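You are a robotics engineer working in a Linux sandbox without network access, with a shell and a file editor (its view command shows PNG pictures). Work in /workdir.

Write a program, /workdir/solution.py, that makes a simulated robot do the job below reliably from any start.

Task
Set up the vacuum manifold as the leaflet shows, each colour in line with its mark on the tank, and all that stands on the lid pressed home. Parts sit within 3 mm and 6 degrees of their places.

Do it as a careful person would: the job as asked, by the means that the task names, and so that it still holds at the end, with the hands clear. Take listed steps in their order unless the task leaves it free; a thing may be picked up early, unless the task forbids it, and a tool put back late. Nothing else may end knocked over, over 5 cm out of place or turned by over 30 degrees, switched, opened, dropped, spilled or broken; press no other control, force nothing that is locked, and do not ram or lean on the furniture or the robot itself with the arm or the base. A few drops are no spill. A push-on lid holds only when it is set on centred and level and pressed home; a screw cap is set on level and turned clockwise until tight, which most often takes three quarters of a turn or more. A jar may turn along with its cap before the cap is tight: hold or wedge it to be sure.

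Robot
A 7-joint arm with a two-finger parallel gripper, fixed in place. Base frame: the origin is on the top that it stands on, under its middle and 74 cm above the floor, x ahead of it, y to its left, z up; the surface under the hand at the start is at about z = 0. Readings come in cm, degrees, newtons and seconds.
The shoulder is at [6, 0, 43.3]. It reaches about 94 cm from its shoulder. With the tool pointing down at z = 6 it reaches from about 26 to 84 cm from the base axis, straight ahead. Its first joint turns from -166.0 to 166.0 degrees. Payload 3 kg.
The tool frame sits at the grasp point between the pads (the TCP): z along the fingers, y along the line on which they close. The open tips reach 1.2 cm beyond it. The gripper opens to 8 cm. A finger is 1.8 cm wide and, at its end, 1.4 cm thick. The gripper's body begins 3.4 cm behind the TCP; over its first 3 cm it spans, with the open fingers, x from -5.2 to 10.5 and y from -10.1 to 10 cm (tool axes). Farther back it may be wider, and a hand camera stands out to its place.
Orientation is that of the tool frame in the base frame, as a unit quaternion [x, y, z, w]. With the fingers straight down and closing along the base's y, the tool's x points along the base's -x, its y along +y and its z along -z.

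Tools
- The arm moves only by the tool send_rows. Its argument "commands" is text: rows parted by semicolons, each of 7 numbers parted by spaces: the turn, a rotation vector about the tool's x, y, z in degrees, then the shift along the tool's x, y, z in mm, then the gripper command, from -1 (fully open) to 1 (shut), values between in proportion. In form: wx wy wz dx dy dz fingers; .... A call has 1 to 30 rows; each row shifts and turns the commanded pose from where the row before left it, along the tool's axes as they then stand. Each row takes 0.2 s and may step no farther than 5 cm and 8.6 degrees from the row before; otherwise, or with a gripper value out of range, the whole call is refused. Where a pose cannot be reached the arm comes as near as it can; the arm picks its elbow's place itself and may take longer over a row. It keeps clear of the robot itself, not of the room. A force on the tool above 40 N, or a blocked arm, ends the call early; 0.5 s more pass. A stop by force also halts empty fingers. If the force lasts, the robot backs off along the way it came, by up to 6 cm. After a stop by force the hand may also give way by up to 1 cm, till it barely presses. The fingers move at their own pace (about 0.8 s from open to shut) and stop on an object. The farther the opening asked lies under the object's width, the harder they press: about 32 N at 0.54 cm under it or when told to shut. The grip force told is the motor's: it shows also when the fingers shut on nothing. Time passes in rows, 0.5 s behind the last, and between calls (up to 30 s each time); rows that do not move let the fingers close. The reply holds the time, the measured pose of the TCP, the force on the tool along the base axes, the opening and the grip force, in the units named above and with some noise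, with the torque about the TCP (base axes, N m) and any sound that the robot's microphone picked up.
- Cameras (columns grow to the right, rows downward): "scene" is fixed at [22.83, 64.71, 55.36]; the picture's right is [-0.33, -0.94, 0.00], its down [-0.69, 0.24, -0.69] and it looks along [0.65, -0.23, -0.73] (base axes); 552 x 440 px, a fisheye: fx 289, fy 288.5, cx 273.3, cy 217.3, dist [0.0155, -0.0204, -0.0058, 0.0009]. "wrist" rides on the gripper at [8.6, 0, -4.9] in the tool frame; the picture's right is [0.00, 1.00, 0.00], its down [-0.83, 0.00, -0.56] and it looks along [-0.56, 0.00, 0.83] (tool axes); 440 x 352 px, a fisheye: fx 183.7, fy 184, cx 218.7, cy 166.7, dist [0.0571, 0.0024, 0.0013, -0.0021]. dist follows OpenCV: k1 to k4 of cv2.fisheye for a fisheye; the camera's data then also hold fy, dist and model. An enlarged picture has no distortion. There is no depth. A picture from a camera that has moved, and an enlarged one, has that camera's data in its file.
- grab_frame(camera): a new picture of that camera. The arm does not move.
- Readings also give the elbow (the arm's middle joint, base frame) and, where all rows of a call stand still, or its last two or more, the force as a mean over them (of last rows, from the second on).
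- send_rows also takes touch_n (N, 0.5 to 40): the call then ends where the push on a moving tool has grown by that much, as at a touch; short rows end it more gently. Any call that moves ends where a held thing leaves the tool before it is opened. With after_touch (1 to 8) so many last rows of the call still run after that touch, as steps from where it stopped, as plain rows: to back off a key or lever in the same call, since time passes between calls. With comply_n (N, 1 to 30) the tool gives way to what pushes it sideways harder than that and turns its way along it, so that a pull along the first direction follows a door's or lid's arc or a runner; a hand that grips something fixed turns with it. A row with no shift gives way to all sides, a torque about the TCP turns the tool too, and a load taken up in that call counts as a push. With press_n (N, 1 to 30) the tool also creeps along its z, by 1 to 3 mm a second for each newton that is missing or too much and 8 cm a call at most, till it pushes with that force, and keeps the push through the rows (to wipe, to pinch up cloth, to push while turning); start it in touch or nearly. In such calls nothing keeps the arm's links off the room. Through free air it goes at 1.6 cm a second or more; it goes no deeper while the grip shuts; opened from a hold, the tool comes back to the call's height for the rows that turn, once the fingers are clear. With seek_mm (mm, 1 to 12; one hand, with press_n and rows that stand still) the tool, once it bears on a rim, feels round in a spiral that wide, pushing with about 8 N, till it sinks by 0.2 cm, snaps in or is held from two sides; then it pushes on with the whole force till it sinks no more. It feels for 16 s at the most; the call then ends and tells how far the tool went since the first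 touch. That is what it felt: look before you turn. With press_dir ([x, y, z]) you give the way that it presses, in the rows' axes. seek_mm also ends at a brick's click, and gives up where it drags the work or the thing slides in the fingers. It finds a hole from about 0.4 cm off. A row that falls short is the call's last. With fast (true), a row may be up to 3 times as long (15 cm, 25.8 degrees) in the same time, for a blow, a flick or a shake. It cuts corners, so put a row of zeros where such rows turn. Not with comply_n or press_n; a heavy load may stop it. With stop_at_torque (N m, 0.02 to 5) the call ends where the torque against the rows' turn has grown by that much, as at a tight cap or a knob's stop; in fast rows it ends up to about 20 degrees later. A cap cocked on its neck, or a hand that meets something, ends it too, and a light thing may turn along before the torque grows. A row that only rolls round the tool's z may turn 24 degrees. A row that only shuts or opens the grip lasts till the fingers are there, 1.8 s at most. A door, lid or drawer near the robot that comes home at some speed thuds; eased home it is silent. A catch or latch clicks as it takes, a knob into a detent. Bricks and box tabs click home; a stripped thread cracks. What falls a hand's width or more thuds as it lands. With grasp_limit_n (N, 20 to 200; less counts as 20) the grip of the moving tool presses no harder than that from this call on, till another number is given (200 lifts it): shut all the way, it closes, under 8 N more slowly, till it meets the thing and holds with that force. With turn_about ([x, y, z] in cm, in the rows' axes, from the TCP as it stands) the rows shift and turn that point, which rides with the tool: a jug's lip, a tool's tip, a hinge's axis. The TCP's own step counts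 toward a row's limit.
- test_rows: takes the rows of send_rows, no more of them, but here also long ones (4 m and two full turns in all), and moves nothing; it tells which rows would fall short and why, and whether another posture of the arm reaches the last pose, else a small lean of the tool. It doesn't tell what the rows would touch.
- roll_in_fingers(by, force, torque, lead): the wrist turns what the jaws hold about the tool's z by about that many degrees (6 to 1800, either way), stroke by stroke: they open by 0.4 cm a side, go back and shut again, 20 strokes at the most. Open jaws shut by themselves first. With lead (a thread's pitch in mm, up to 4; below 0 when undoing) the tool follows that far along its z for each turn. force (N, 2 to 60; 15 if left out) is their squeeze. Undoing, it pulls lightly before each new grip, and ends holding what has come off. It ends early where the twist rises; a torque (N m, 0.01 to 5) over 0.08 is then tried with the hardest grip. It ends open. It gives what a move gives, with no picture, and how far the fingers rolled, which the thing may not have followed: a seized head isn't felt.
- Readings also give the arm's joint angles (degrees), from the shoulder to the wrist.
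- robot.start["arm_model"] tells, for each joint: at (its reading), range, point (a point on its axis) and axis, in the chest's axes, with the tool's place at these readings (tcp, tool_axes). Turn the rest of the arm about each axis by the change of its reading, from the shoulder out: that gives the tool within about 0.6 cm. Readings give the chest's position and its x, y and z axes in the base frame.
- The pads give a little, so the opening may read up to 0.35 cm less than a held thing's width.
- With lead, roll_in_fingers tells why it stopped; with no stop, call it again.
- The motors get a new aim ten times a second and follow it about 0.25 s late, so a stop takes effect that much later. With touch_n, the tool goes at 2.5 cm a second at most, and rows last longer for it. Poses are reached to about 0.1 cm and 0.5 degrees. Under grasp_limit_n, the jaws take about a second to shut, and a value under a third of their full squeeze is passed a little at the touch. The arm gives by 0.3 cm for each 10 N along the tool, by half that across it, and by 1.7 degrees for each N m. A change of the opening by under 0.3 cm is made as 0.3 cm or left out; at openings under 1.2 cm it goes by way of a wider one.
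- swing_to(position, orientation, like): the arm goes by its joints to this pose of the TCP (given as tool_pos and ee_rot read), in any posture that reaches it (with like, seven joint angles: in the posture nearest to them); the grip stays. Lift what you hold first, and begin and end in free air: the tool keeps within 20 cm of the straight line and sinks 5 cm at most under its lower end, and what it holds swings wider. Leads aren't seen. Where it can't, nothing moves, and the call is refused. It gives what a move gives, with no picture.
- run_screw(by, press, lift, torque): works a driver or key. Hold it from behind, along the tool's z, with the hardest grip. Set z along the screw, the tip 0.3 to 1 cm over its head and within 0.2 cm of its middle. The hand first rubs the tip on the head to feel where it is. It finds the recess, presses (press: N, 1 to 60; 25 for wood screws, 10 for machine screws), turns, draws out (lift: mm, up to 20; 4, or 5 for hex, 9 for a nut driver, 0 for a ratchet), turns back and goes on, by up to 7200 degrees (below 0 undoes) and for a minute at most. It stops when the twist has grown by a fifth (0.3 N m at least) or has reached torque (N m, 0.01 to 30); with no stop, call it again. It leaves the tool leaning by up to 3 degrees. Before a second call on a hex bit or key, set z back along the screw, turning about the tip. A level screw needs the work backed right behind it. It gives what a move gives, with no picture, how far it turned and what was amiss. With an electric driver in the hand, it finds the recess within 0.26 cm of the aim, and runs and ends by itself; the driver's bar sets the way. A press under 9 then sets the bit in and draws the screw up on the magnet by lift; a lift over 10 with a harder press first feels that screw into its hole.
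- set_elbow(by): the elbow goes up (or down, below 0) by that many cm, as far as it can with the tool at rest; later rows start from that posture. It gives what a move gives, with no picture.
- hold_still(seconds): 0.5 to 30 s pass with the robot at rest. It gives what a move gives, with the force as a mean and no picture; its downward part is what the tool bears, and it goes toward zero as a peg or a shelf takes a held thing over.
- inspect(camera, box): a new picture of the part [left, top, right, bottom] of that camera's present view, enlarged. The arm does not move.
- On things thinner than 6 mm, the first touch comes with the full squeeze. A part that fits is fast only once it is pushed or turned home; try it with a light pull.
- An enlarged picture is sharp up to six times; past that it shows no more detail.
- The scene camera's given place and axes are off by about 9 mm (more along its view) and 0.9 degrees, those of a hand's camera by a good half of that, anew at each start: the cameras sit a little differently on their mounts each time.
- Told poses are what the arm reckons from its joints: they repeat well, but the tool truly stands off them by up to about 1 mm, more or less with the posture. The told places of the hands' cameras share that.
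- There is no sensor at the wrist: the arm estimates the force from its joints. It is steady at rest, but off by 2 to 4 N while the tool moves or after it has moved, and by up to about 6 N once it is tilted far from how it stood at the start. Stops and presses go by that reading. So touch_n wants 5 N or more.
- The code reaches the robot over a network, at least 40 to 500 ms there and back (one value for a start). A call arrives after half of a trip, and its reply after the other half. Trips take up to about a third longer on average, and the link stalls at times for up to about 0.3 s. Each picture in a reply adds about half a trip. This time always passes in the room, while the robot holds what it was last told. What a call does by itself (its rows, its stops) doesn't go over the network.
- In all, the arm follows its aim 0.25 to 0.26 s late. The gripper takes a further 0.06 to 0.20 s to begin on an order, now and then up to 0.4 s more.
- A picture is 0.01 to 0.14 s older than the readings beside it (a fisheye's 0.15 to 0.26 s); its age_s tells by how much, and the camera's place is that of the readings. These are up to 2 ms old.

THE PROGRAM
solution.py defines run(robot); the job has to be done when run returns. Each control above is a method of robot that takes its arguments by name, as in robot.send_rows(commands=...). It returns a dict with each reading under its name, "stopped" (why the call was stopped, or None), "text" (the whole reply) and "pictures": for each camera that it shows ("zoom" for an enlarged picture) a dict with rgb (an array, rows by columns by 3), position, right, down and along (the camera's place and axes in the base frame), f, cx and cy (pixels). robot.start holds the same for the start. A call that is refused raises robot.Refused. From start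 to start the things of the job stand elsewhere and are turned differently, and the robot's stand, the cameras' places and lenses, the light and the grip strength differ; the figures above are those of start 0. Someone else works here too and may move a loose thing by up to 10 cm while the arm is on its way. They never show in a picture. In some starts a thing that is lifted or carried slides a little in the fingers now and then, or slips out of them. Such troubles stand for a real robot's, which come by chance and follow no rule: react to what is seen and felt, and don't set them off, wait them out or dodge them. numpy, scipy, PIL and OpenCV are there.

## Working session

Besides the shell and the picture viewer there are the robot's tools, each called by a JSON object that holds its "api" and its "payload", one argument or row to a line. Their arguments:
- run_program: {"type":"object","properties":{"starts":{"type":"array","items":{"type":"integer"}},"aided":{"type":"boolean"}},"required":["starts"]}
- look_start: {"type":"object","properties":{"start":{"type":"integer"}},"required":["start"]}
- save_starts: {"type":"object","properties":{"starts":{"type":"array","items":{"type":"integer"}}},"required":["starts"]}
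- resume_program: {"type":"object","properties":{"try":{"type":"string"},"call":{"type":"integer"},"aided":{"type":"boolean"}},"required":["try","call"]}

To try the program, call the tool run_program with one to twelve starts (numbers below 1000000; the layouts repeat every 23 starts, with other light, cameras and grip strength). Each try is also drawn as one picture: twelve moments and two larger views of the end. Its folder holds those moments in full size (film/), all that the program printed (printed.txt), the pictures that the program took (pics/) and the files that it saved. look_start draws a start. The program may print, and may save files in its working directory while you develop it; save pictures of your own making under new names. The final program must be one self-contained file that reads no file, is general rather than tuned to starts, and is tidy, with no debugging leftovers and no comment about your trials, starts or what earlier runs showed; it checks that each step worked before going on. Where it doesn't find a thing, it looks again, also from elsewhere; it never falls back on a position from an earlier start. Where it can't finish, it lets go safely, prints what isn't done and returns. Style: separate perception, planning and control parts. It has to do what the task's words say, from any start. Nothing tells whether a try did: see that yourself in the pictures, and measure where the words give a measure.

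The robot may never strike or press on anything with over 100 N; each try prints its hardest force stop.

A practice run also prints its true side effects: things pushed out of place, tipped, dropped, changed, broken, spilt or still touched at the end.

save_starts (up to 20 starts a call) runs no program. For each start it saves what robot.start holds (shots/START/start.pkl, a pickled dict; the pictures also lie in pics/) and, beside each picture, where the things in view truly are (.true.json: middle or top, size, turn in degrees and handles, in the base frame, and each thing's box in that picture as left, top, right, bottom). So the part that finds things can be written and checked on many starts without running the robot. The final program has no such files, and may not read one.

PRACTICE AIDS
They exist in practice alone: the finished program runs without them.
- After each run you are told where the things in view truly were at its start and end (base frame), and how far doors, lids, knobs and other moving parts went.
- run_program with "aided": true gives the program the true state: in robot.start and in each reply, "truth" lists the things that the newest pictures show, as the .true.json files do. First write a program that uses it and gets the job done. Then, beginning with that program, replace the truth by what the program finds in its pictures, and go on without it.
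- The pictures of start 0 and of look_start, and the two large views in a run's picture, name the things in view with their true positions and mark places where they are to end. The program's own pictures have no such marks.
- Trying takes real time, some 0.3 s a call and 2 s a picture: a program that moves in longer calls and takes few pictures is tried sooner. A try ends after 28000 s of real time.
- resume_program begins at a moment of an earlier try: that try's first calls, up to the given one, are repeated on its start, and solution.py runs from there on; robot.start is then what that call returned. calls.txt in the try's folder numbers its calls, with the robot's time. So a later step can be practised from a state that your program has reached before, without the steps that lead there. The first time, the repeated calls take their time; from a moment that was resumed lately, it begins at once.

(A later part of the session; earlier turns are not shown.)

```bash
cd /workdir; wc -l src/*.py; cat src/a_base.py src/b_models.py
```

```text
  169 src/a_base.py
  388 src/b_models.py
  316 src/c_percept.py
  387 src/d_plan.py
  153 src/e_control.py
  613 src/f_job.py
 2026 total
"""Sets up the vacuum manifold as its leaflet shows.

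The carrier goes into the tank, the vials into the carrier and the lid onto the tank; then
the gauge, the stoppers, the taps and the cartridges are pressed home on the lid.

Lengths are in cm. A pose is a 4 x 4 matrix. The frame of the tank, the carrier and the lid
has x towards the blue end and y away from the side that bears the tank's colour marks.
"""
import heapq
import itertools
from collections import namedtuple

import cv2
import numpy as np
from scipy.spatial.transform import Rotation


class Trouble(Exception):
    """A step did not work; it may be tried again."""


class Dropped(Trouble):
    """The fingers no longer hold what they held."""


class Lost(Trouble):
    """A thing is not where it was last seen."""

    def __init__(self, thing):
        super().__init__(f"the {thing.name} is not where it was")
        self.thing = thing


class Stuck(Exception):
    """The job cannot be carried on."""


# ======================================================================================
# Geometry
# ======================================================================================

SHOULDER = np.array([6.0, 0.0])


def shift(x=0.0, y=0.0, z=0.0, yaw=0.0):
    """An upright pose; yaw is in degrees."""
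    c, s = np.cos(np.radians(yaw)), np.sin(np.radians(yaw))
    return np.array([[c, -s, 0, x], [s, c, 0, y], [0, 0, 1, z], [0, 0, 0, 1.0]])


def nudge(step):
    """The pose made of a shift and a rotation vector in degrees."""
    pose = shift(*step[:3])
    pose[:3, :3] = cv2.Rodrigues(np.radians(np.asarray(step[3:6], float)))[0]
    return pose


def step_between(start, end):
    """The shift and the rotation vector that lead from one pose to another, in its axes."""
    between = invert(start) @ end
    turn = Rotation.from_matrix(between[:3, :3]).as_rotvec(degrees=True)
    return np.r_[between[:3, 3], turn]


def invert(pose):
    return np.linalg.inv(pose)


def apply(pose, points):
    return np.asarray(points, float) @ pose[:3, :3].T + pose[:3, 3]


def raised(pose, by):
    return shift(z=by) @ pose


def at_height(pose, z):
    return raised(pose, z - pose[2, 3])


def wrapped(angle, middle=0.0):
    return (angle - middle + 180) % 360 - 180 + middle


def yaw_of(pose):
    return np.degrees(np.arctan2(pose[1, 0], pose[0, 0]))


def tilt_of(pose):
    return np.degrees(np.arccos(np.clip(pose[2, 2], -1, 1)))


def hand_pose(point, heading, lean=0.0):
    """The tool at a point, its camera facing the heading, its fingers leaning that way."""
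    return shift(*point, heading) @ nudge([0, 0, 0, 0, 180 - lean, 0])


def heading_of(hand):
    return np.degrees(np.arctan2(-hand[0, 1], hand[1, 1]))


def to_polar(hand):
    """Radius and azimuth about the shoulder, height, the wrist's twist and the lean."""
    x, y = hand[:2, 3] - SHOULDER
    azimuth, heading = np.degrees(np.arctan2(y, x)), heading_of(hand)
    fingers = (shift(yaw=-heading) @ hand)[:3, 2]
    return np.array([np.hypot(x, y), azimuth, hand[2, 3], wrapped(azimuth - heading, -45),
                     np.degrees(np.arctan2(fingers[0], -fingers[2]))])


def from_polar(radius, azimuth, z, twist=0.0, lean=0.0):
    x, y = SHOULDER + radius * shift(yaw=azimuth)[:2, 0]
    return hand_pose([x, y, z], azimuth - twist, lean)


class Block:
    """A box or a post that the hand must keep off. Unless it is clear it blocks the view."""

    def __init__(self, pose, half, rounding=0.0, clear=False):
        self.pose, self.half = pose, np.asarray(half, float)
        self.rounding, self.clear = rounding, clear

    @classmethod
    def box(cls, x, y, half_x, half_y, bottom, top, rounding=0.0):
        return cls(shift(x, y, (bottom + top) / 2), [half_x, half_y, (top - bottom) / 2], rounding)

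    @classmethod
    def post(cls, x, y, radius, bottom, top):
        return cls.box(x, y, radius, radius, bottom, top, radius)

    def placed(self, pose):
        return Block(pose @ self.pose, self.half, self.rounding, self.clear)

    def corners(self):
        return apply(self.pose, np.array(list(itertools.product((-1, 1), repeat=3))) * self.half)

    def skin(self, spacing):
        """Points on the block's faces."""
        lines = [np.linspace(-h, h, int(np.ceil(2 * h / spacing)) + 1) for h in self.half]
        grid = np.stack(np.meshgrid(*lines), -1).reshape(-1, 3)
        grid = grid[np.isclose(np.abs(grid), self.half).any(1)]
        if self.rounding:
            reach = np.linalg.norm(grid[:, :2], axis=1, keepdims=True)
            grid[:, :2] *= self.rounding / np.maximum(reach, self.rounding)
        return apply(self.pose, grid)

    def distance(self, points):
        """How far each point lies outside the block."""
        local = self.pose[:3, :3].T @ (points - self.pose[:3, 3]).T
        x, y, z = np.maximum(np.abs(local) - self.half[:, None]
                             + [[self.rounding], [self.rounding], [0]], 0)
        return np.sqrt(np.maximum(np.sqrt(x * x + y * y) - self.rounding, 0) ** 2 + z * z)

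    def hides(self, points, eye):
        """Which points the block hides from an eye; those on its own faces stay visible."""
        local, half = invert(self.pose), self.half - 0.1
        points = apply(local, points)
        ray = apply(local, eye) - points + 1e-9
        first, second = (-half - points) / ray, (half - points) / ray
        enter, leave = np.minimum(first, second).max(1), np.maximum(first, second).min(1)
        if self.rounding:
            square = (ray[:, :2] ** 2).sum(1)
            middle = -(points[:, :2] * ray[:, :2]).sum(1) / square
            chord = middle ** 2 + (half[0] ** 2 - (points[:, :2] ** 2).sum(1)) / square
            chord = np.sqrt(np.maximum(chord, 0))
            enter, leave = np.maximum(enter, middle - chord), np.minimum(leave, middle + chord)
        return np.maximum(enter, 0) < np.minimum(leave, 1)


# ======================================================================================
# Models: the measures of the kit and of the robot, and the edges that a camera sees
# ======================================================================================

TONES = {name: np.array(weights, float) for name, weights in dict(
    red=(1, -1, 0), yellow=(.5, .5, -1), green=(-1, 1, 0), blue=(-1, 0, 1),
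    white=(0, 0, 1), light=(.4, .4, .2), dark=(-.4, -.4, -.2), any=(0, 0, 0)).items()}
HUES = dict(red=2, yellow=48, green=130, blue=215)
STATIONS = dict(red=-6.8, yellow=-3.6, green=3.6, blue=6.8)
END_PORTS = (-10.0, 10.0)
TRAY_COLUMNS, TRAY_ROW, TRAY_TOP = (-7.5, -2.5, 2.5, 7.5), 2.75, 1.8
TANK_FLOOR, TANK_RIM, MARK_HEIGHT = 1.2, 8.6, 1.65
CARRIER_FLOOR, CARRIER_TOP, CARRIER_WIDTH = 0.4, 3.2, 5.9
LID_SPIGOT, LID_TOP, PORT_TOP, SOCKET_TOP = 0.6, 1.8, 2.7, 3.8

# height: from foot to top; entry: how deep the foot goes into its seat; grip: the height
# of the TCP over the foot; lean_rise: what it grows by for each degree that the hand leans;
# width: between the pads; push: the force, in N, under which it slides in; slack: how far
# short of home it may then stand; snaps: it is a push fit; keyed: its turn matters.
Kind = namedtuple("Kind", "name height entry grip lean_rise width push slack snaps keyed")
CARRIER = Kind("carrier", 6.4, TANK_RIM - TANK_FLOOR, 6.2, 0.005, 1.3, 7, 0.45, False, True)
VIAL = Kind("vial", 5.8, CARRIER_TOP - CARRIER_FLOOR, 5.8, 0.02, 1.6, 7, 0.45, False, False)
LID = Kind("lid", SOCKET_TOP, LID_SPIGOT, 3.3, 0.01, 2.44, 7, 0.18, False, True)
GAUGE = Kind("gauge", 3.7, 1.1, 3.2, 0.0, 3.95, 7, 0.4, True, True)
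STOPPER = Kind("stopper", 2.5, 0.8, 2.3, 0.01, 1.26, 7, 0.3, True, False)
TAP = Kind("tap", 3.8, 0.8, 3.65, 0.01, 1.26, 7, 0.3, True, True)
CARTRIDGE = Kind("cartridge", 6.6, 0.8, 5.5, 0.0, 1.56, 14, 0.35, True, False)
COLOURED_BANDS = {VIAL: (4.0, 5.4), TAP: (2.4, 3.7), CARTRIDGE: (3.2, 6.2)}
# The sections of a part from its foot up: top, radius and tone (None: the part's colour).
PROFILES = {VIAL: [(3.6, 0.8, "any"), (5.62, 0.81, None)],
            STOPPER: [(0.8, 0.2, "white"), (2.5, 0.63, "dark")],
            TAP: [(0.8, 0.2, "white"), (3.8, 0.63, None)],
            CARTRIDGE: [(0.8, 0.2, "white"), (2.62, 0.78, "white"), (6.65, 0.78, None)]}
RESTING_TILTS = (0, 45, 70, 90, 111, 180)  # on its foot, propped up, lying, on its lever or head

SHOULDER_HEIGHT, ARM_LENGTHS, ELBOW_OFFSET = 43.3, (31.6, 38.4), 8.25
WRIST_OFFSET, WRIST_RADIUS, HAND_LENGTH = 8.8, 6.8, 20.7
FINGER_TIP, CAMERA_OFFSET = 1.2, 8.6
JOINT_RANGES = np.array([[-160, 160], [-96, 96], [-160, 160], [36, 172.5], [-120, 120],
                         [-30, 175], [-204, 114]])
STAND_PLATE = Block.box(-2.6, 4.3, 17.4, 17.4, 6.7, 10.0)
STAND = [STAND_PLATE, Block.post(0, 0, 11.0, 0, 6.7), Block.post(*SHOULDER, 8.5, 10.0, 50.0)]
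HAND_BODY = [Block.box(0, 0, 2.1, 10.3, -11.5, -3.4), Block.box(-4.2, 0, 1.1, 2.0, -8.8, -4.4),
             Block(nudge([9.45, 0, -6.6, 0, -34, 0]), [1.7, 2.0, 1.3])]
HAND_NECK = Block.post(0, 0, 5.2, -26.0, -11.5)
BEHIND_TANK = Block.box(-3, 26, 21, 10, 0, 27)  # where the leaflet stands, in the tank's frame


def finger_blocks(opening):
    """The pads and the slanting shanks of the two fingers, in the tool frame."""
    blocks = []
    for side in (-1, 1):
        blocks.append(Block.box(0, side * (opening / 2 + 0.73), 0.9, 0.73, -0.7, 1.2))
        blocks.append(Block(nudge([0, side * (opening / 2 + 1.8), -1.7, side * 33, 0, 0]),
                            [1.05, 0.35, 1.25]))
    return blocks


Samples = namedtuple("Samples", "points tangents outward tones")


class Outline:
    """Points on a thing's edges. Each has a tone that is stronger inside than outside."""

    def __init__(self):
        self.rows = np.zeros((0, 5, 3))
        self.tubes = []

    def _add(self, points, tangents, outward, tone, facing):
        columns = np.broadcast_arrays(points, tangents, outward, tone, facing)
        self.rows = np.concatenate([self.rows, np.stack(columns, 1)])
        return self

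    @staticmethod
    def _circle(x, y, z, radius, count):
        angles = np.arange(count) * 2 * np.pi / count
        radial = np.c_[np.cos(angles), np.sin(angles), np.zeros(count)]
        return [x, y, z] + radius * radial, np.cross([0, 0, 1], radial), radial

    def disc(self, x, y, z, radius, tone, count=24, far_only=False):
        """The border of a level disc."""
        points, tangents, radial = self._circle(x, y, z, radius, count)
        return self._add(points, tangents, radial, tone, [0, 0, 0.2] - radial * far_only)

    def hem(self, z, radius, tone, way, count=40, far=False):
        """The near or far half of the lower (way -1) or upper (way 1) border of a band."""
        points, tangents, radial = self._circle(0, 0, z, radius, count)
        return self._add(points, tangents, [0, 0, way], tone, -radial if far else radial)

    def line(self, start, end, outward, tone, count, facing=(0, 0, 0)):
        start, end = np.array(start, float), np.array(end, float)
        points = np.linspace(start, end, count + 2)[1:-1]
        return self._add(points, (end - start) / np.linalg.norm(end - start), outward, tone, facing)

    def rectangle(self, half_x, half_y, z, tone, facing=0, counts=(22, 12)):
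        """The border of a level plate; facing 1 keeps its near sides, -1 its far sides."""
        for side in (-1, 1):
            across, along = np.array([0, side, 0]), np.array([side, 0, 0])
            self.line([-half_x, side * half_y, z], [half_x, side * half_y, z], across, tone,
                      counts[0], facing * across)
            self.line([side * half_x, -half_y, z], [side * half_x, half_y, z], along, tone,
                      counts[1], facing * along)
        return self

    def tube(self, bottom, top, radius, tone, count=8):
        """The two flanks of a cylinder round the z axis."""
        self.tubes.append((np.eye(4), np.linspace(bottom, top, count + 2)[1:-1], radius, tone))
        return self

    def join(self, other, pose):
        rows = other.rows.copy()
        rows[:, 0] = apply(pose, rows[:, 0])
        rows[:, [1, 2, 4]] = rows[:, [1, 2, 4]] @ pose[:3, :3].T
        self.rows = np.concatenate([self.rows, rows])
        self.tubes += [(pose @ tube[0],) + tube[1:] for tube in other.tubes]
        return self

    def rims(self):
        """The outline without the flanks of its cylinders."""
        outline = Outline()
        outline.rows = self.rows
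        return outline

    def seen_from(self, eye):
        """The samples that face an eye, given in the thing's frame."""
        sight = eye - self.rows[:, 0]
        sight /= np.linalg.norm(sight, axis=1, keepdims=True)
        grazing = np.where(np.abs(self.rows[:, 2, 2]) > 0.5, 0.2, 0.0)
        rows = [self.rows[(self.rows[:, 4] * sight).sum(1) >= grazing, :4]]
        for pose, heights, radius, tone in self.tubes:
            x, y, _ = apply(invert(pose), eye)
            if np.hypot(x, y) < 3 * radius:
                continue
            for side in (-1, 1):
                angle = np.arctan2(y, x) + side * np.arccos(radius / np.hypot(x, y))
                outward = pose[:3, :3] @ [np.cos(angle), np.sin(angle), 0]
                points = pose[:3, 3] + radius * outward + np.outer(heights, pose[:3, 2])
                rows.append(np.stack(np.broadcast_arrays(points, pose[:3, 2], outward, tone), 1))
        return Samples(*np.concatenate(rows).transpose(1, 0, 2))


class Thing:
    """Something on the bench. It stands by itself, or at a seat on its holder."""

    def __init__(self, name, outline, blocks, level, kind=None, colour=None):
        self.name, self.outline, self.own_blocks, self.level = name, outline, blocks, level
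        self.kind, self.colour = kind, colour
        self.holder, self.seat, self.toppled = None, None, False
        self.small = kind not in (None, CARRIER, LID)

    @property
    def pose(self):
        if self.holder is None or self.seat is None:
            return self.seat
        return self.holder.pose @ self.seat

    def put(self, pose, holder=None):
        self.holder = holder
        self.seat = pose if holder is None or pose is None else invert(holder.pose) @ pose

    def seen_at(self, pose):
        """Notes a new place; whatever bears the thing has moved along with it."""
        if self.holder is None:
            self.seat = pose
        else:
            self.holder.seen_at(pose @ invert(self.seat))

    def root(self):
        """What stands on the bench and bears the thing."""
        return self if self.holder is None else self.holder.root()

    def landmark(self):
        """The large thing that shows best where this one stands: itself or what bears it."""
        return self.holder and self.holder.landmark() if self.small else self

    def depth(self):
        """How far the thing has to rise to come free of what holds it."""
        return 0.0 if self.holder is None else self.holder.level - self.seat[2, 3]

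    def resting_frame(self):
        """The upright frame under the middle of a fallen part, its x towards the part's top."""
        ends = apply(self.pose, [[0, 0, 0], [0, 0, self.kind.height]])
        x, y, _ = ends[1] - ends[0]
        lowest = np.r_[ends, self.blocks()[0].corners()][:, 2].min()
        return shift(*ends.mean(0)[:2], lowest, np.degrees(np.arctan2(y, x)))

    def blocks(self, pose=None):
        pose = self.pose if pose is None else pose
        return [] if pose is None else [block.placed(pose) for block in self.own_blocks]

    def corners(self, pose=None):
        return np.concatenate([block.corners() for block in self.blocks(pose)])


def make_tank():
    outline = Outline().rectangle(11.7, 4.0, TANK_RIM, TONES["dark"])
    outline.rectangle(11.0, 3.3, TANK_RIM, TONES["light"])
    blocks = [Block.box(0, 0, 12.5, 5.0, 0, 0.8), Block.box(13.1, 0, 1.5, 0.8, 5.0, 7.0)]
    for side in (-1, 1):
        blocks.append(Block.box(0, side * 3.65, 11.7, 0.35, TANK_RIM - 0.6, TANK_RIM))
        blocks.append(Block.box(side * 11.35, 0, 0.35, 4.0, TANK_RIM - 0.6, TANK_RIM))
        for wall in (Block.box(0, side * 3.65, 11.7, 0.35, 0.8, TANK_RIM - 0.6),
                     Block.box(side * 11.35, 0, 0.35, 4.0, 0.8, TANK_RIM - 0.6)):
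            blocks.append(Block(wall.pose, wall.half, clear=True))
    return Thing("tank", outline, blocks, TANK_RIM)


def colour_rings(z, outer, inner):
    outline = Outline()
    for colour, x in STATIONS.items():
        outline.disc(x, 0, z, outer, TONES[colour]).disc(x, 0, z, inner, -TONES[colour], 18)
    return outline


def make_carrier():
    outline = colour_rings(CARRIER_TOP, 1.5, 0.95)
    outline.rectangle(10.8, 2.9, CARRIER_TOP, TONES["white"], -1, (14, 6))
    blocks = [Block.box(0, 0, 10.8, 3.1, 0, CARRIER_TOP),
              Block.box(0, 0, 1.1, 0.65, CARRIER_TOP, CARRIER.height)]
    return Thing("carrier", outline, blocks, CARRIER_TOP, CARRIER)


def make_lid():
    outline = colour_rings(LID_TOP, 1.42, 0.87)
    outline.rectangle(11.7, 3.98, LID_TOP, TONES["white"], -1, (14, 6))
    blocks = [Block.box(0, 0, 11.7, 4.0, 0, LID_TOP), Block.post(0, 0, 1.22, LID_TOP, SOCKET_TOP)]
    for x in (*STATIONS.values(), *END_PORTS):
        outline.disc(x, 0, PORT_TOP - 0.08, 0.21, TONES["dark"], 8)
        blocks.append(Block.post(x, 0, 0.55, LID_TOP, PORT_TOP - 0.03))
    return Thing("lid", outline, blocks, LID_TOP, LID)


def make_part(kind, colour=None):
    """A small part, in a frame at its foot."""
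    outline, tone = Outline(), TONES.get(colour)
    if kind is VIAL:
        outline.tube(3.6, 5.6, 0.81, tone).hem(3.6, 0.81, tone, -1).hem(5.62, 0.81, tone, 1)
        outline.disc(0, 0, 5.8, 0.8, TONES["any"], 24, True)
        blocks = [Block.post(0, 0, 0.8, 0, 5.8)]
    elif kind is TAP:
        outline.tube(0.8, 1.5, 0.63, tone, 4).tube(2.4, 3.8, 0.63, tone, 6)
        outline.hem(0.8, 0.63, tone, -1).disc(0, 0, 3.8, 0.63, tone, 24, True)
        outline.disc(0, 0, 3.72, 0.21, -tone, 10)
        blocks = [Block.post(0, 0, 0.63, 0.8, 3.8), Block.box(0, -0.35, 0.35, 1.2, 1.5, 2.2),
                  Block.box(0, -1.35, 0.8, 0.15, 1.55, 2.15)]
    elif kind is CARTRIDGE:
        outline.tube(2.8, 6.0, 0.78, tone, 12).hem(2.65, 0.78, tone, -1)
        outline.disc(0, 0, 6.65, 0.635, -tone).disc(0, 0, 6.65, 1.0, tone, 24, True)
        blocks = [Block.post(0, 0, 0.78, 0.8, 6.4), Block.post(0, 0, 1.0, 6.4, 6.65)]
    elif kind is STOPPER:
        outline.tube(1.0, 2.4, 0.63, TONES["dark"]).hem(0.95, 0.63, TONES["dark"], -1)
        outline.disc(0, 0, 2.55, 0.63, TONES["dark"], 24, True)
        blocks = [Block.post(0, 0, 0.63, 0.8, 2.5)]
    else:
        outline.disc(0, 0, 3.8, 1.84, TONES["white"], 32).hem(2.05, 1.97, TONES["any"], -1)
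        outline.disc(0, 0, 3.8, 1.9, TONES["any"], 32, True)
        blocks = [Block.post(0, 0, 2.0, 2.0, 3.75), Block.post(0, 0, 0.6, 1.1, 2.0)]
    name = kind.name if colour is None else f"{colour} {kind.name}"
    return Thing(name, outline, blocks, kind.height, kind, colour)


def fallen_outline(part, tilt):
    """The contour, seen from above, of a part that rests at such a tilt, however it is turned."""
    outline, bottom, solid = Outline(), 0.0, part.kind is not VIAL
    for top, radius, tone in PROFILES.get(part.kind, []):
        tone, count = TONES[tone or part.colour], int(30 * radius)
        outline.tube(bottom, top, radius, tone, int(4 * (top - bottom)))
        outline.hem(bottom, radius, tone, -1, count, solid and tilt > 140)
        outline.hem(top, radius, tone, 1, count, solid and tilt < 40)
        bottom = top
    return outline if bottom else part.outline


def at_rest(kind, tilt):
    """The pose of a part that rests over the origin, its top tilted towards x."""
    middle = np.abs(shift(yaw=tilt)[0, :2]) @ [kind.height / 2, kind.width / 2]
    return nudge([0, 0, middle, 0, tilt, 0]) @ shift(z=-kind.height / 2)


def postures(part):
    """The outlines of a part on its foot and on its side, each with the level of most edges."""
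    options = [(part.outline, part.outline.rows[:, 0, 2].mean())]
    if part.kind in PROFILES:
        lying = Outline().join(fallen_outline(part, 90), at_rest(part.kind, 90))
        options.append((lying, part.kind.width / 2))
    return options


def lever_outline():
    """A tap's lever from above: the handle and the barrel that bears it."""
    tone, z = TONES["any"], 1.95
    outline = Outline().line([-0.8, -1.37, z], [0.8, -1.37, z], [0, -1, 0], tone, 12)
    for side in (-1, 1):
        outline.line([side * 0.4, -1.1, z], [side * 0.8, -1.1, z], [0, 1, 0], tone, 4)
        outline.line([side * 0.8, -1.37, z], [side * 0.8, -1.1, z], [side, 0, 0], tone, 2)
        outline.line([side * 0.36, -1.1, 1.85], [side * 0.36, -0.7, 1.85], [side, 0, 0], tone, 3)
    return outline


def needle_outline():
    """The red needle on the gauge's dial."""
    needle = Outline()
    for side in (-1, 1):
        y = side * 0.05
        needle.line([0.1, y, 3.8], [1.3, y, 3.8], [0, side, 0], TONES["red"], 12)
    return Outline().join(needle, shift(yaw=-45))


POINTERS = {TAP: lever_outline(), GAUGE: needle_outline()}


def close_outline(thing):
    """A thing's outline with the faint edges that show only when it is in the hand."""
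    outline, tone = Outline().join(thing.outline, np.eye(4)), TONES["any"]
    if thing.kind is TAP:
        outline.hem(3.8, 0.63, tone, 1, 32)
    elif thing.kind is CARTRIDGE:
        outline.hem(6.5, 0.98, tone, -1, 32).hem(6.65, 0.98, tone, 1, 32)
        outline.disc(0, 0, 6.65, 0.98, tone, 32, True)
    return outline


def make_tray():
    outline = Outline().rectangle(10.0, 5.0, TRAY_TOP, TONES["dark"], -1, (26, 16))
    return Thing("tray", outline, [Block.box(0, 0, 10.0, 5.0, 0, TRAY_TOP)], TRAY_TOP)


def tray_row(side, depth, columns=TRAY_COLUMNS):
    return [shift(x, side * TRAY_ROW, TRAY_TOP - depth) for x in columns]


TRAY_PLANS = {
    "vial tray": {VIAL: tray_row(1, 1.4), TAP: tray_row(-1, TAP.entry)},
    "cartridge tray": {CARTRIDGE: tray_row(1, CARTRIDGE.entry),
                       STOPPER: tray_row(-1, STOPPER.entry, TRAY_COLUMNS[:2]),
                       GAUGE: tray_row(-1, GAUGE.entry, [6.0])},
}


class Bench:
    """All that is known of the things and of their places."""

    def __init__(self):
        self.forget()

    def forget(self):
        self.tank, self.carrier, self.lid = make_tank(), make_carrier(), make_lid()
        self.things = [self.tank, self.carrier, self.lid]
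        self.border = None  # round the part of the table on which the things stood at first

    def note_border(self):
        corners = np.concatenate([thing.corners() for thing in self.things])
        self.border = cv2.convexHull(np.float32(corners[:, :2]))

    def open_places(self, without):
        """Points on the table that lie far from its edges and from all things, the best first."""
        points = np.array([(x, y, 0.5) for x in range(15, 85, 4) for y in range(-72, 73, 4)])
        room = np.min([[cv2.pointPolygonTest(self.border, point[:2], True) for point in points],
                       *(block.distance(points) for block in self.blocks(without))], 0)
        return [points[index, :2] for index in np.argsort(-room) if room[index] > 3]

    def parts(self, kind, colour=None):
        return [thing for thing in self.things if thing.kind is kind and thing.colour == colour]

    def family(self, thing):
        """The thing and all that it bears."""
        borne = [self.family(other) for other in self.things if other.holder is thing]
        return sum(borne, [thing])

    def held(self):
        return [thing for thing in self.things
                if thing.holder is not None and not isinstance(thing.holder, Thing)]

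    def blocks(self, without=()):
        """The blocks of all that stands, the robot's own stand among it."""
        without = [*without, *self.held()]
        return STAND + [block for thing in self.things if thing not in without
                        for block in thing.blocks()]

    def outline(self, thing):
        """The edges of the thing and of all that sits on it without play, in its frame."""
        outline = Outline().join(thing.outline, np.eye(4))
        for other in self.things:
            if other.holder is thing and thing not in (self.tank, self.carrier):
                outline.join(self.outline(other), other.seat)
        return outline
```

```bash
cd /workdir; cat src/d_plan.py src/e_control.py
```

```text
# ======================================================================================
# Planning
# ======================================================================================

HIGHWAY, SWING_HEIGHT = 27.0, 36.0
EASY_RADII = (40.0, 64.0)
CARRIER_REACH = 80.5
OPENING_TO_TAKE, OPENING_TO_LEAVE = 1.2, 0.55
# Where a small part feels for its seat: along the pads, where they don't centre it.
PROBES = (0.0, 0.17, -0.17, 0.34, -0.34)


def joints_for(hand):
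    """The joint angles for a pose with the elbow straight above the reach, or None."""
    twists = np.radians(np.arange(JOINT_RANGES[6, 0], JOINT_RANGES[6, 1], 1.0))
    fingers = hand[:3, 2]
    offsets = np.outer(np.sin(twists), hand[:3, 1]) - np.outer(np.cos(twists), hand[:3, 0])
    x, y, z = (hand[:3, 3] - HAND_LENGTH * fingers - WRIST_OFFSET * offsets
               - [*SHOULDER, SHOULDER_HEIGHT]).T
    upper, lower = np.hypot(ARM_LENGTHS, ELBOW_OFFSET)
    kinks = np.arctan2(ELBOW_OFFSET, ARM_LENGTHS)
    bend = np.arccos(np.clip((x * x + y * y + z * z - upper ** 2 - lower ** 2)
                             / (2 * upper * lower), -1, 1))
    azimuth, elbow = np.arctan2(y, x), bend + kinks.sum()
    shoulder = (np.arctan2(np.hypot(x, y), z) - kinks[0]
                - np.arctan2(lower * np.sin(bend), upper + lower * np.cos(bend)))
    pitch = shoulder + elbow
    forearm = np.c_[np.sin(pitch) * np.cos(azimuth), np.sin(pitch) * np.sin(azimuth), np.cos(pitch)]
    across, hinge = np.c_[-np.sin(azimuth), np.cos(azimuth), 0 * x], np.cross(offsets, fingers)
    roll = np.arctan2((np.cross(across, hinge) * forearm).sum(1), (across * hinge).sum(1))
    wrist = np.arctan2((forearm * offsets).sum(1), forearm @ fingers)
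    joints = np.degrees(np.c_[azimuth, shoulder, 0 * x, elbow, roll, wrist, twists])
    square = np.diff(np.sign((forearm * hinge).sum(1)), append=np.nan)
    joints = joints[(np.abs(square) > 0)
                    & ((joints > JOINT_RANGES[:, 0]) & (joints < JOINT_RANGES[:, 1])).all(1)]
    return joints[np.abs(joints[:, 4]).argmin()] if len(joints) else None


def reachable(hand):
    return joints_for(hand) is not None


def hand_skin(opening, load=()):
    """Points on the surface of the hand and of its load's blocks, in the tool frame."""
    return np.concatenate([block.skin(1.0) for block in HAND_BODY]
                          + [block.skin(0.4) for block in finger_blocks(opening)]
                          + [block.skin(0.7) for block in load])


def clearance(points, obstacles):
    """The least distance of the points from the obstacles and the table, up to 2 cm."""
    points = np.asfortranarray(points)
    low, high = points.min(0), points.max(0)
    least = min(2.0, low[2])
    for block in obstacles:
        centre = block.pose[:3, 3]
        if np.linalg.norm(centre - np.clip(centre, low, high)) < np.linalg.norm(block.half) + least:
            least = min(least, block.distance(points).min())
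    return least


def route(start, goal):
    """Poses from a high pose to where the arm has room to turn, and from there to the goal."""
    stops = [to_polar(pose) for pose in (start, start, goal, goal)]
    if np.abs(stops[0] - stops[3])[[1, 3, 4]].max() < 15:
        stops[1:3] = [stops[0]] * 2
    else:
        for stop in stops[1:3]:
            stop[0] = np.clip(stop[0], *EASY_RADII)
    legs = []
    for first, second in itertools.pairwise(stops):
        count = int(np.ceil(np.linalg.norm((second - first) / [4, 3.5, 4, 8, 8]) - 0.01))
        legs.append([from_polar(*stop) for stop in np.linspace(first, second, count + 1)[1:]])
    return legs[0], (legs[1] + legs[2])[:-1] + [goal]


def way_round_mast(hand, elbow):
    """If the arm lies behind the stand's mast: poses that fold it up and bring it round."""
    start = to_polar(hand)
    if start[1] < 100 or elbow[0] > -10:
        return []
    stops = [start, (55, 172, 50, 90, 0), (12, 175, 90, 45, 75), (12, 70, 90, 0, 75),
             (46, 70, 50, 0, 0)]
    return [from_polar(*stop) for first, second in itertools.pairwise(stops)
            for stop in np.linspace(first, second, 16)[1:]]


def straightened(poses):
    """The poses without those that lie on the straight way between their neighbours."""
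    kept = poses[:1]
    for pose, after in itertools.pairwise(poses[1:]):
        part, whole = step_between(kept[-1], pose), step_between(kept[-1], after)
        share = np.clip(part @ whole / (whole @ whole + 1e-12), 0, 1)
        if np.linalg.norm(part - share * whole) > 0.01:
            kept.append(pose)
    return kept + poses[-1:]


def overhang(points):
    """How far the points reach in under the plate of the robot's stand."""
    x, y, z = apply(invert(STAND_PLATE.pose), points).T
    depth = np.minimum(STAND_PLATE.half[0] - np.abs(x), STAND_PLATE.half[1] - np.abs(y)) + 0.7
    return depth[z < 0].max(initial=0.0)


def way_up(hand, skin, obstacles, first_rise):
    """Poses up to the highway, sidestepping what hangs over the hand or what it holds."""
    start = raised(hand, first_rise)
    if not reachable(start):
        return None
    frontier = [(0, 0, (0, 0, 0, 0), [start], clearance(apply(start, skin), obstacles))]
    seen = set()
    moves = [(0, 0, 1, 0), (1, 0, 0, 0), (0, 1, 0, 0), (0, -1, 0, 0), (0, 0, 0, 1),
             (0, 0, 0, -1), (-1, 0, 0, 0)]
    radius, azimuth, z, twist, lean = to_polar(start)
    rest = invert(from_polar(radius, azimuth, z, twist, lean)) @ start
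    while frontier and len(seen) < 400:
        _, sidesteps, cell, poses, room = heapq.heappop(frontier)
        if cell in seen:
            continue
        seen.add(cell)
        if any(cell):
            outward, sideways, up, turn = cell
            pose = from_polar(radius + 1.5 * outward, azimuth + 86 * sideways / radius,
                              min(z + 2 * up, HIGHWAY), twist + 8 * turn, lean) @ rest
            needed, room = min(0.7, room - 0.05), clearance(apply(pose, skin), obstacles)
            if room < max(needed, 0.1) or not reachable(pose):
                continue
            poses = poses + [pose]
        if poses[-1][2, 3] > HIGHWAY - 0.01:
            return poses
        to_go = 2 * overhang(apply(poses[-1], skin)) + 1e-6 * len(seen)
        for move in moves:
            after, cost = tuple(np.add(cell, move)), sidesteps + 1 - move[2]
            heapq.heappush(frontier, (cost + to_go - 1.5 * after[2], cost, after, poses, room))
    return None


def wrist_is_free(hand, joints, obstacles):
    """Whether the wrist keeps off the things. If nearly straight, it may lie any way round."""
    turns = joints[6] + np.arange(0, 360, 30 if abs(joints[5]) < 20 else 360)
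    points = np.array([apply(hand @ shift(yaw=-turn), [WRIST_OFFSET, 0, -HAND_LENGTH])
                       for turn in turns])
    return points[:, 2].min() > WRIST_RADIUS and all(
        block in STAND or block.distance(points).min() > WRIST_RADIUS for block in obstacles)


def awkwardness(hand, heading, skin, obstacles):
    """The cost of a hand pose: askew, twisted or cramped. It is infinite where it can't be."""
    joints = joints_for(hand)
    room = 0 if joints is None else clearance(apply(hand, skin), obstacles)
    if room < 0.1 or tilt_of(hand) < 165 and not wrist_is_free(hand, joints, obstacles):
        return np.inf
    folded = max(0.0, joints[3] - 162) + max(0.0, -10 - joints[5])
    return (0.05 * abs(wrapped(2 * heading)) + 0.02 * abs(joints[6]) + 0.05 * abs(joints[4])
            + folded + 60 * max(0.0, 0.7 - room))


def is_slanted(hand):
    """Whether the fingers are nearer to level than to pointing down."""
    return bool(tilt_of(hand) < 135)


def views_for(hand):
    """Poses on the highway from which the camera may see where the hand is to go."""
    steps = itertools.product((0, -8, 8), (0, -8, -16)) if is_slanted(hand) else [(0, 0)]
    return [at_height(hand @ shift(0, aside, back), HIGHWAY) for aside, back in steps]


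def lowest_grip(lean):
    """The height of the TCP over a level top at which the leaning fingers just clear it."""
    return np.abs(shift(yaw=lean)[0, :2]) @ [FINGER_TIP, 0.9] + 0.2


def grips(thing):
    """The leans at which a thing can be held, each with its headings and the TCP's place."""
    kind = thing.kind
    if not thing.toppled:
        headings = range(0, 360, 180 if kind is CARRIER else 15)
        return [(lean, headings, [0, 0, kind.grip + abs(lean) * kind.lean_rise])
                for lean in range(-40, 29, 4)]
    resting, options = invert(thing.resting_frame()) @ thing.pose, []
    heights = kind.height - 0.4, kind.height / 1.5
    for lean, along in itertools.product(range(-100, 101, 5), heights):
        from_plumb = tilt_of(resting) - abs(lean)
        rise = lowest_grip(from_plumb) - apply(resting, [0, 0, along])[2]
        if abs(from_plumb) < 50 and along > 2.0 + (kind is TAP):
            options.append((lean, [180 * (lean < 0)], [-1.05 * max(rise, 0), 0, along]))
    return options


def loose_grips(part):
    """Grips from above, at any angle, that do for moving a toppled part aside.

    Each has its cost, the hand in the part's resting frame, an opening that clears the part
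    wherever its lever is, and the hand to let go with. By then the pads may have turned the
    part; one that stood on its head is tipped, so that it falls on its side.
    """
    kind, resting = part.kind, invert(part.resting_frame()) @ part.pose
    on_head = bool(tilt_of(resting) > 140)
    turned = [block for yaw in range(0, 360, 90) for block in part.blocks(resting @ shift(yaw=yaw))]
    body = np.concatenate([[resting[:3, 3]], *(block.skin(0.4) for block in turned)])
    for along, heading, lean in itertools.product((1.0, kind.height / 2, kind.height - 0.4),
                                                  range(0, 360, 15), range(-30, 31, 15)):
        x, y, z = apply(resting, [0, 0, along])
        point, askew = [x, y, max(z + 0.3, lowest_grip(lean))], wrapped(2 * heading) / 2
        hand = hand_pose(point, heading, lean)
        inside = apply(invert(hand), body)
        inside = inside[(np.abs(inside[:, 0]) < 1.15) & (inside[:, 2] < FINGER_TIP + 0.3)]
        opening = 2 * np.abs(inside[:, 1]).max() + OPENING_TO_TAKE
        last = hand_pose(point, heading - askew * (on_head or abs(askew) < 50), lean)
        if on_head:
            last = nudge([0, 0, kind.width / 2, 0, -45, 0]) @ last
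        if opening < 8 and inside[:, 2].min() > -3:
            yield (abs(lean) + 5 * opening + abs(askew) / 4 + 3 * abs(along - kind.height / 2),
                   hand, opening, last)


# hand: the tool's pose in the thing's frame; opening: on the way in; way_in: from the
# highway down to the grasp; way_out: from the grasp up to the highway.
Grasp = namedtuple("Grasp", "hand opening way_in way_out")


class Planner:
    """Chooses grasps, and ways to and from them, that the arm reaches and that are free."""

    def __init__(self, bench):
        self.bench = bench
        self.barred = []  # poses at which the hand has failed to take a toppled part

    def way_out(self, hand, opening):
        """Poses from wherever the hand is up to the highway, with what it holds."""
        load = [block for thing in self.bench.held() for block in thing.blocks(thing.seat)]
        return (way_up(hand, hand_skin(opening, load), self.bench.blocks(), 1.0)
                or [at_height(hand, HIGHWAY)])

    def placing(self, thing, in_thing, target, keyed):
        """What it costs to bring a thing held so to the target, and the target's best turn."""
        skin = hand_skin(thing.kind.width + OPENING_TO_LEAVE, [HAND_NECK] * is_slanted(in_thing))
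        obstacles = [*self.bench.blocks(self.bench.family(thing)),
                     BEHIND_TANK.placed(self.bench.tank.pose)]
        options = []
        for heading in ([heading_of(in_thing)] if keyed else range(0, 360, 15)):
            turned = target @ shift(yaw=heading - heading_of(in_thing))
            hand = turned @ in_thing
            if reachable(at_height(hand, HIGHWAY)):
                options.append((awkwardness(hand, heading, skin, obstacles), turned))
        return min(options, key=lambda option: option[0], default=(np.inf, None))

    @staticmethod
    def keyings(kind):
        """A thing that can be turned on its seat may, if need be, be set down askew."""
        return (True, False) if kind in POINTERS else (kind.keyed,)

    def place(self, thing, target):
        """The target, turned so that the hand can bring the thing that it holds to it."""
        for keyed in self.keyings(thing.kind):
            cost, turned = self.placing(thing, invert(thing.seat), target, keyed)
            if cost < np.inf:
                return turned
        raise Stuck(f"the {thing.name} cannot be brought to its place")

    def round_about(self, thing):
        """What the hand has to keep off when it takes a thing."""
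        return (self.bench.blocks(self.bench.family(thing))
                + [BEHIND_TANK.placed(self.bench.tank.pose)] * thing.toppled)

    def holds(self, thing, target, keyed):
        """The tool's poses in the thing's frame that suit its place and the target, best first."""
        skin = hand_skin(thing.kind.width + OPENING_TO_TAKE, [HAND_NECK] * thing.toppled)
        others, options = self.round_about(thing), []
        for lean, headings, point in grips(thing):
            to_place = None
            for heading in headings:
                in_thing = hand_pose(point, heading, lean)
                cost = abs(lean) + awkwardness(thing.pose @ in_thing, heading, skin, others)
                if cost < np.inf and (keyed or to_place is None):
                    to_place = self.placing(thing, in_thing, target, keyed)[0]
                if cost < np.inf and to_place < np.inf:
                    options.append((cost + to_place, in_thing))
        return [in_thing for _, in_thing in sorted(options, key=lambda option: option[0])]

    def approach(self, thing, in_thing, opening):
        """The grasp with its ways in and out, or None if they are not free."""
        kind, hand, others = thing.kind, thing.pose @ in_thing, self.round_about(thing)
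        if any((np.abs(step_between(old, hand)) < [1, 1, 1, 20, 20, 20]).all()
               for old in self.barred):
            return None
        way_in = way_up(hand, hand_skin(opening), others + thing.blocks(),
                        kind.height - kind.grip + 2)
        way_out = way_in and way_up(hand, hand_skin(kind.width, thing.blocks(invert(in_thing))),
                                    others, thing.depth() + 0.8)
        return way_out and Grasp(in_thing, opening, way_in[::-1] + [hand], way_out)

    def grasp(self, thing, target):
        """The most upright grasp that takes the thing from its place to the target, or None."""
        for keyed in self.keyings(thing.kind):
            for in_thing in self.holds(thing, target, keyed)[:40]:
                if grasp := self.approach(thing, in_thing, thing.kind.width + OPENING_TO_TAKE):
                    return grasp
        return None

    def spots(self, part, target):
        """Resting frames from which a lying part can be taken to the target, best first."""
        lying = make_part(part.kind, part.colour)
        on_lever = part.kind is TAP and 100 < tilt_of(part.pose) < 140
        lying.put(at_rest(part.kind, 111 if on_lever else 90))
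        lying.toppled, holds, options = True, [], []
        for lean, headings, point in grips(lying):
            in_part = hand_pose(point, *headings, lean)
            holds.append((abs(lean) + self.placing(part, in_part, target, False)[0],
                          lying.pose @ in_part))
        skin = hand_skin(part.kind.width + OPENING_TO_TAKE, [HAND_NECK])
        holds = [hold for hold in holds if clearance(apply(hold[1], skin), []) > 0.15]
        places, others = self.bench.open_places([part])[:16], self.round_about(part)
        for (cost, hand), (rank, place), yaw in itertools.product(
                sorted(holds, key=lambda hold: hold[0])[:4], enumerate(places), range(0, 360, 30)):
            spot = shift(*place, 0, yaw)
            cost += rank + sum(awkwardness(spot @ shift(yaw=turn) @ hand, 0, skin, others)
                               for turn in (-12, 12)) / 2
            if cost < np.inf and reachable(at_height(spot @ hand, HIGHWAY)):
                options.append((cost, spot))
        return [spot for _, spot in sorted(options, key=lambda option: option[0])]

    def relay(self, part, target):
        """A grasp of a part that lies awkwardly, and the hand's pose to lay it down better."""
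        others, frame, options = self.round_about(part), part.resting_frame(), []
        for cost, hand, opening, settled in loose_grips(part):
            skin = hand_skin(opening, [HAND_NECK])
            cost += awkwardness(frame @ hand, 0, skin, others)
            if cost < np.inf:
                options.append((cost, invert(part.pose) @ frame @ hand, opening, skin, settled))
        spots = self.spots(part, target)[:30]
        for _, in_part, opening, skin, settled in sorted(options, key=lambda option: option[0]):
            grasp = self.approach(part, in_part, opening)
            for end in (spot @ settled for spot in spots if grasp):
                free = awkwardness(end, 0, skin, others) < np.inf
                if free and reachable(at_height(end, HIGHWAY)):
                    return grasp, end
        raise Stuck(f"there is no free way to the {part.name}")

    def haul(self, carrier):
        """Poses to grip a far carrier by its near end, and to leave it within easy reach."""
        others, skin = self.bench.blocks([carrier]), hand_skin(8.0)
        body = np.concatenate([block.skin(1.0) for block in carrier.own_blocks])
        outward = shift(yaw=to_polar(carrier.pose)[1])
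        moves = sorted(itertools.product(range(-2, -15, -1), range(-9, 10, 3), [0]),
                       key=np.linalg.norm)
        grips = [hand_pose([x, 0, CARRIER_TOP], heading, lean) for lean, x, heading
                 in itertools.product((0, -14, 14, -28, 28), (-9, 9, -6, 6), (0, 180))]
        for move in moves:
            moved = shift(*apply(outward, move)) @ carrier.pose
            if to_polar(moved)[0] > CARRIER_REACH or clearance(
                    apply(raised(moved, 2), body), others) < 1.0:
                continue
            for hands in ([carrier.pose @ grip, moved @ grip] for grip in grips):
                if all(awkwardness(hand, 0, skin, others) < 15
                       and reachable(at_height(hand, HIGHWAY)) for hand in hands):
                    return hands
        raise Stuck("the carrier is out of reach")

    def upright(self, thing, height, opening, turn=0.0):
        """The hand on a seated thing's axis, in its frame, with room to turn by an angle."""
        def cost(heading):
            return sum(awkwardness(thing.pose @ hand_pose([0, 0, height], end), end + askew,
                                   skin, others) for end in (heading, heading + turn))

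        skin, askew = hand_skin(opening), yaw_of(thing.seat)
        others = self.bench.blocks(self.bench.family(thing))
        heading = min(np.arange(0, 360, 15) - turn / 2 - askew, key=cost)
        if cost(heading) == np.inf:
            raise Stuck(f"the hand has no room over the {thing.name}")
        return hand_pose([0, 0, height], heading)


def overhead(point, heading, back=0.0):
    """A pose on the highway, turned to about that heading, its camera so far behind a point."""
    radius, azimuth = to_polar(shift(*point))[:2]
    to_middle = shift(yaw=azimuth)[:2, 0] * np.sign(np.mean(EASY_RADII) - radius)
    for turn, by in sorted(itertools.product(range(-180, 180, 20), (0, 3, 6, 9, 12)),
                           key=lambda option: abs(option[0]) + 8 * option[1]):
        pose = hand_pose([*point[:2] + by * to_middle, HIGHWAY], heading + turn)
        if reachable(pose @ shift(x=back - CAMERA_OFFSET)):
            return pose @ shift(x=back - CAMERA_OFFSET)
    raise Trouble("the camera cannot be brought over the place")


# ======================================================================================
# Control
# ======================================================================================

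class Arm:
    """Moves the tool and the fingers, and keeps their latest readings."""

    def __init__(self, robot):
        self.robot = robot
        self.fingers = -1.0
        self.gripped = None
        self.snaps = self.knocks = 0
        self._note(robot.start)
        self.aim = self.pose

    def _note(self, reply):
        self.pose = shift(*reply["tool_pos"])
        self.pose[:3, :3] = Rotation.from_quat(reply["ee_rot"]).as_matrix()
        self.opening, self.joints = reply["opening"], reply["joint angles"]
        self.elbow = reply["elbow"]
        self.listen(reply)

    def listen(self, reply):
        """Counts the push fits that snap home, less those that pop out again."""
        for line in reply["text"].splitlines():
            if line.startswith("heard"):
                self.snaps += line.count("snap") - line.count("pop")

    def _send(self, steps, **options):
        """Runs steps of the tool; tells why they were stopped, if they were."""
        stopped = None
        for first in range(0, len(steps), 30):
            rows = [[*step[3:], *(10 * step[:3]), self.fingers] for step in steps[first:first + 30]]
            reply = self.robot.send_rows(
                commands=";".join(" ".join(f"{x:.4f}" for x in row) for row in rows), **options)
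            self._note(reply)
            stopped = reply["stopped"]
            if stopped:
                break
        if stopped or not steps[-1].any():
            self.aim = self.pose
        self._check_grip()
        return stopped

    def _check_grip(self):
        if self.gripped and self.opening < self.gripped - 0.45:
            self.gripped = None
            raise Dropped("it slipped out of the fingers")

    def _knocked(self, why):
        """The arm has met something unforeseen; it is not sent against it time and again."""
        self.knocks += 1
        raise (Trouble if self.knocks < 3 else Stuck)(f"the arm was {why.partition(';')[0]}")

    def follow(self, poses, stride=4.5, touch=None, rest=0, ease_in=False):
        """Goes through the poses, then rests for some rows. False if it touched on the way."""
        chain = [self.aim]
        for last, pose in itertools.pairwise(straightened([self.aim, *poses])):
            whole = step_between(last, pose)
            count = int(np.ceil(max(np.linalg.norm(whole[:3]) / stride,
                                    np.linalg.norm(whole[3:]) / 8.3, 1e-3)))
            shares = np.arange(1, count + 1) / count
            if ease_in and len(chain) == 1:
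                shares = np.r_[0.15 / count, 0.45 / count, shares]
            chain += [last @ nudge(whole * share) for share in shares]
        steps, last = [step_between(*pair) for pair in itertools.pairwise(chain)], chain[-1]
        self.aim = last
        stopped = self._send(steps + [np.zeros(6)] * rest, **({"touch_n": touch} if touch else {}))
        if stopped and not touch:
            self._knocked(stopped)
        if not stopped and np.linalg.norm((last - self.pose)[:3, 3]) > 0.7:
            self.aim = self.pose
            raise Trouble("the arm fell short of its aim")
        return not stopped

    def travel(self, way, goals):
        """Goes up the way, high over the bench to the first goal, and on through the others.

        A slanted hand crosses by the joints, since rows would lead them to their ends.
        """
        to_room, onward = route(way[-1] if way else self.aim, goals[0])
        if way or to_room:
            self.follow(way + to_room)
        slanted = is_slanted(self.aim) or is_slanted(goals[0])
        if slanted or abs(self.joints[2]) > 15 and not self.swing(self.aim):
            height = max(SWING_HEIGHT, goals[0][2, 3])
            self.follow([at_height(self.aim, height)])
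            if self.swing(at_height(goals[0], height)):
                onward = goals[:1]
        self.follow([*onward, *goals[1:]], rest=4)

    def swing(self, pose):
        """Goes to a pose by the joints, the elbow straight above the reach; False if it can't."""
        joints = joints_for(pose)
        if joints is None:
            return False
        try:
            reply = self.robot.swing_to(
                position=pose[:3, 3].tolist(), like=joints.tolist(),
                orientation=Rotation.from_matrix(pose[:3, :3]).as_quat().tolist())
        except self.robot.Refused:
            return False
        self._note(reply)
        self.aim = self.pose
        self._check_grip()
        if reply["stopped"]:
            self._knocked(reply["stopped"])
        return True

    def set_fingers(self, opening):
        """Has the fingers go to an opening during the next move."""
        self.gripped = None
        self.fingers = float(np.clip(1 - opening / 4, -1, 1))

    def open_to(self, opening):
        self.set_fingers(opening)
        self._send([np.zeros(6)])

    def grip(self, width, widest=0.0):
        """Shuts the fingers; True if they hold something of that width, or up to the widest."""
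        self.open_to(0)
        if width - 0.4 < self.opening < max(width, widest) + 0.25:
            self.gripped = min(self.opening, width)
        return self.gripped is not None

    def press(self, force, rows):
        """Pushes straight down; the aim slants inward because the arm yields outward."""
        way = shift(yaw=to_polar(self.aim)[1])[:3, :3] @ [-0.22, 0, -1]
        self._send([np.zeros(6)] * rows, press_n=force,
                   press_dir=(way @ self.aim[:3, :3]).tolist())

    def press_home(self, snaps):
        """Presses ever harder, then eases off; True once so many snaps have been counted."""
        for force in (20, 26, 30):
            self.press(force, 6)
            if self.snaps >= snaps:
                break
        self.press(2, 5)
        return self.snaps >= snaps


class Pilot:
    """Takes the hand from place to place by way of the highway."""

    def __init__(self, arm, planner):
        self.arm, self.planner = arm, planner

    def go_to(self, *goals):
        """Goes up from wherever the hand is, over to a high pose, and on through others."""
        low = self.arm.aim[2, 3] < HIGHWAY - 1
        self.arm.travel(self.planner.way_out(self.arm.aim, self.arm.opening) if low else [], goals)
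```

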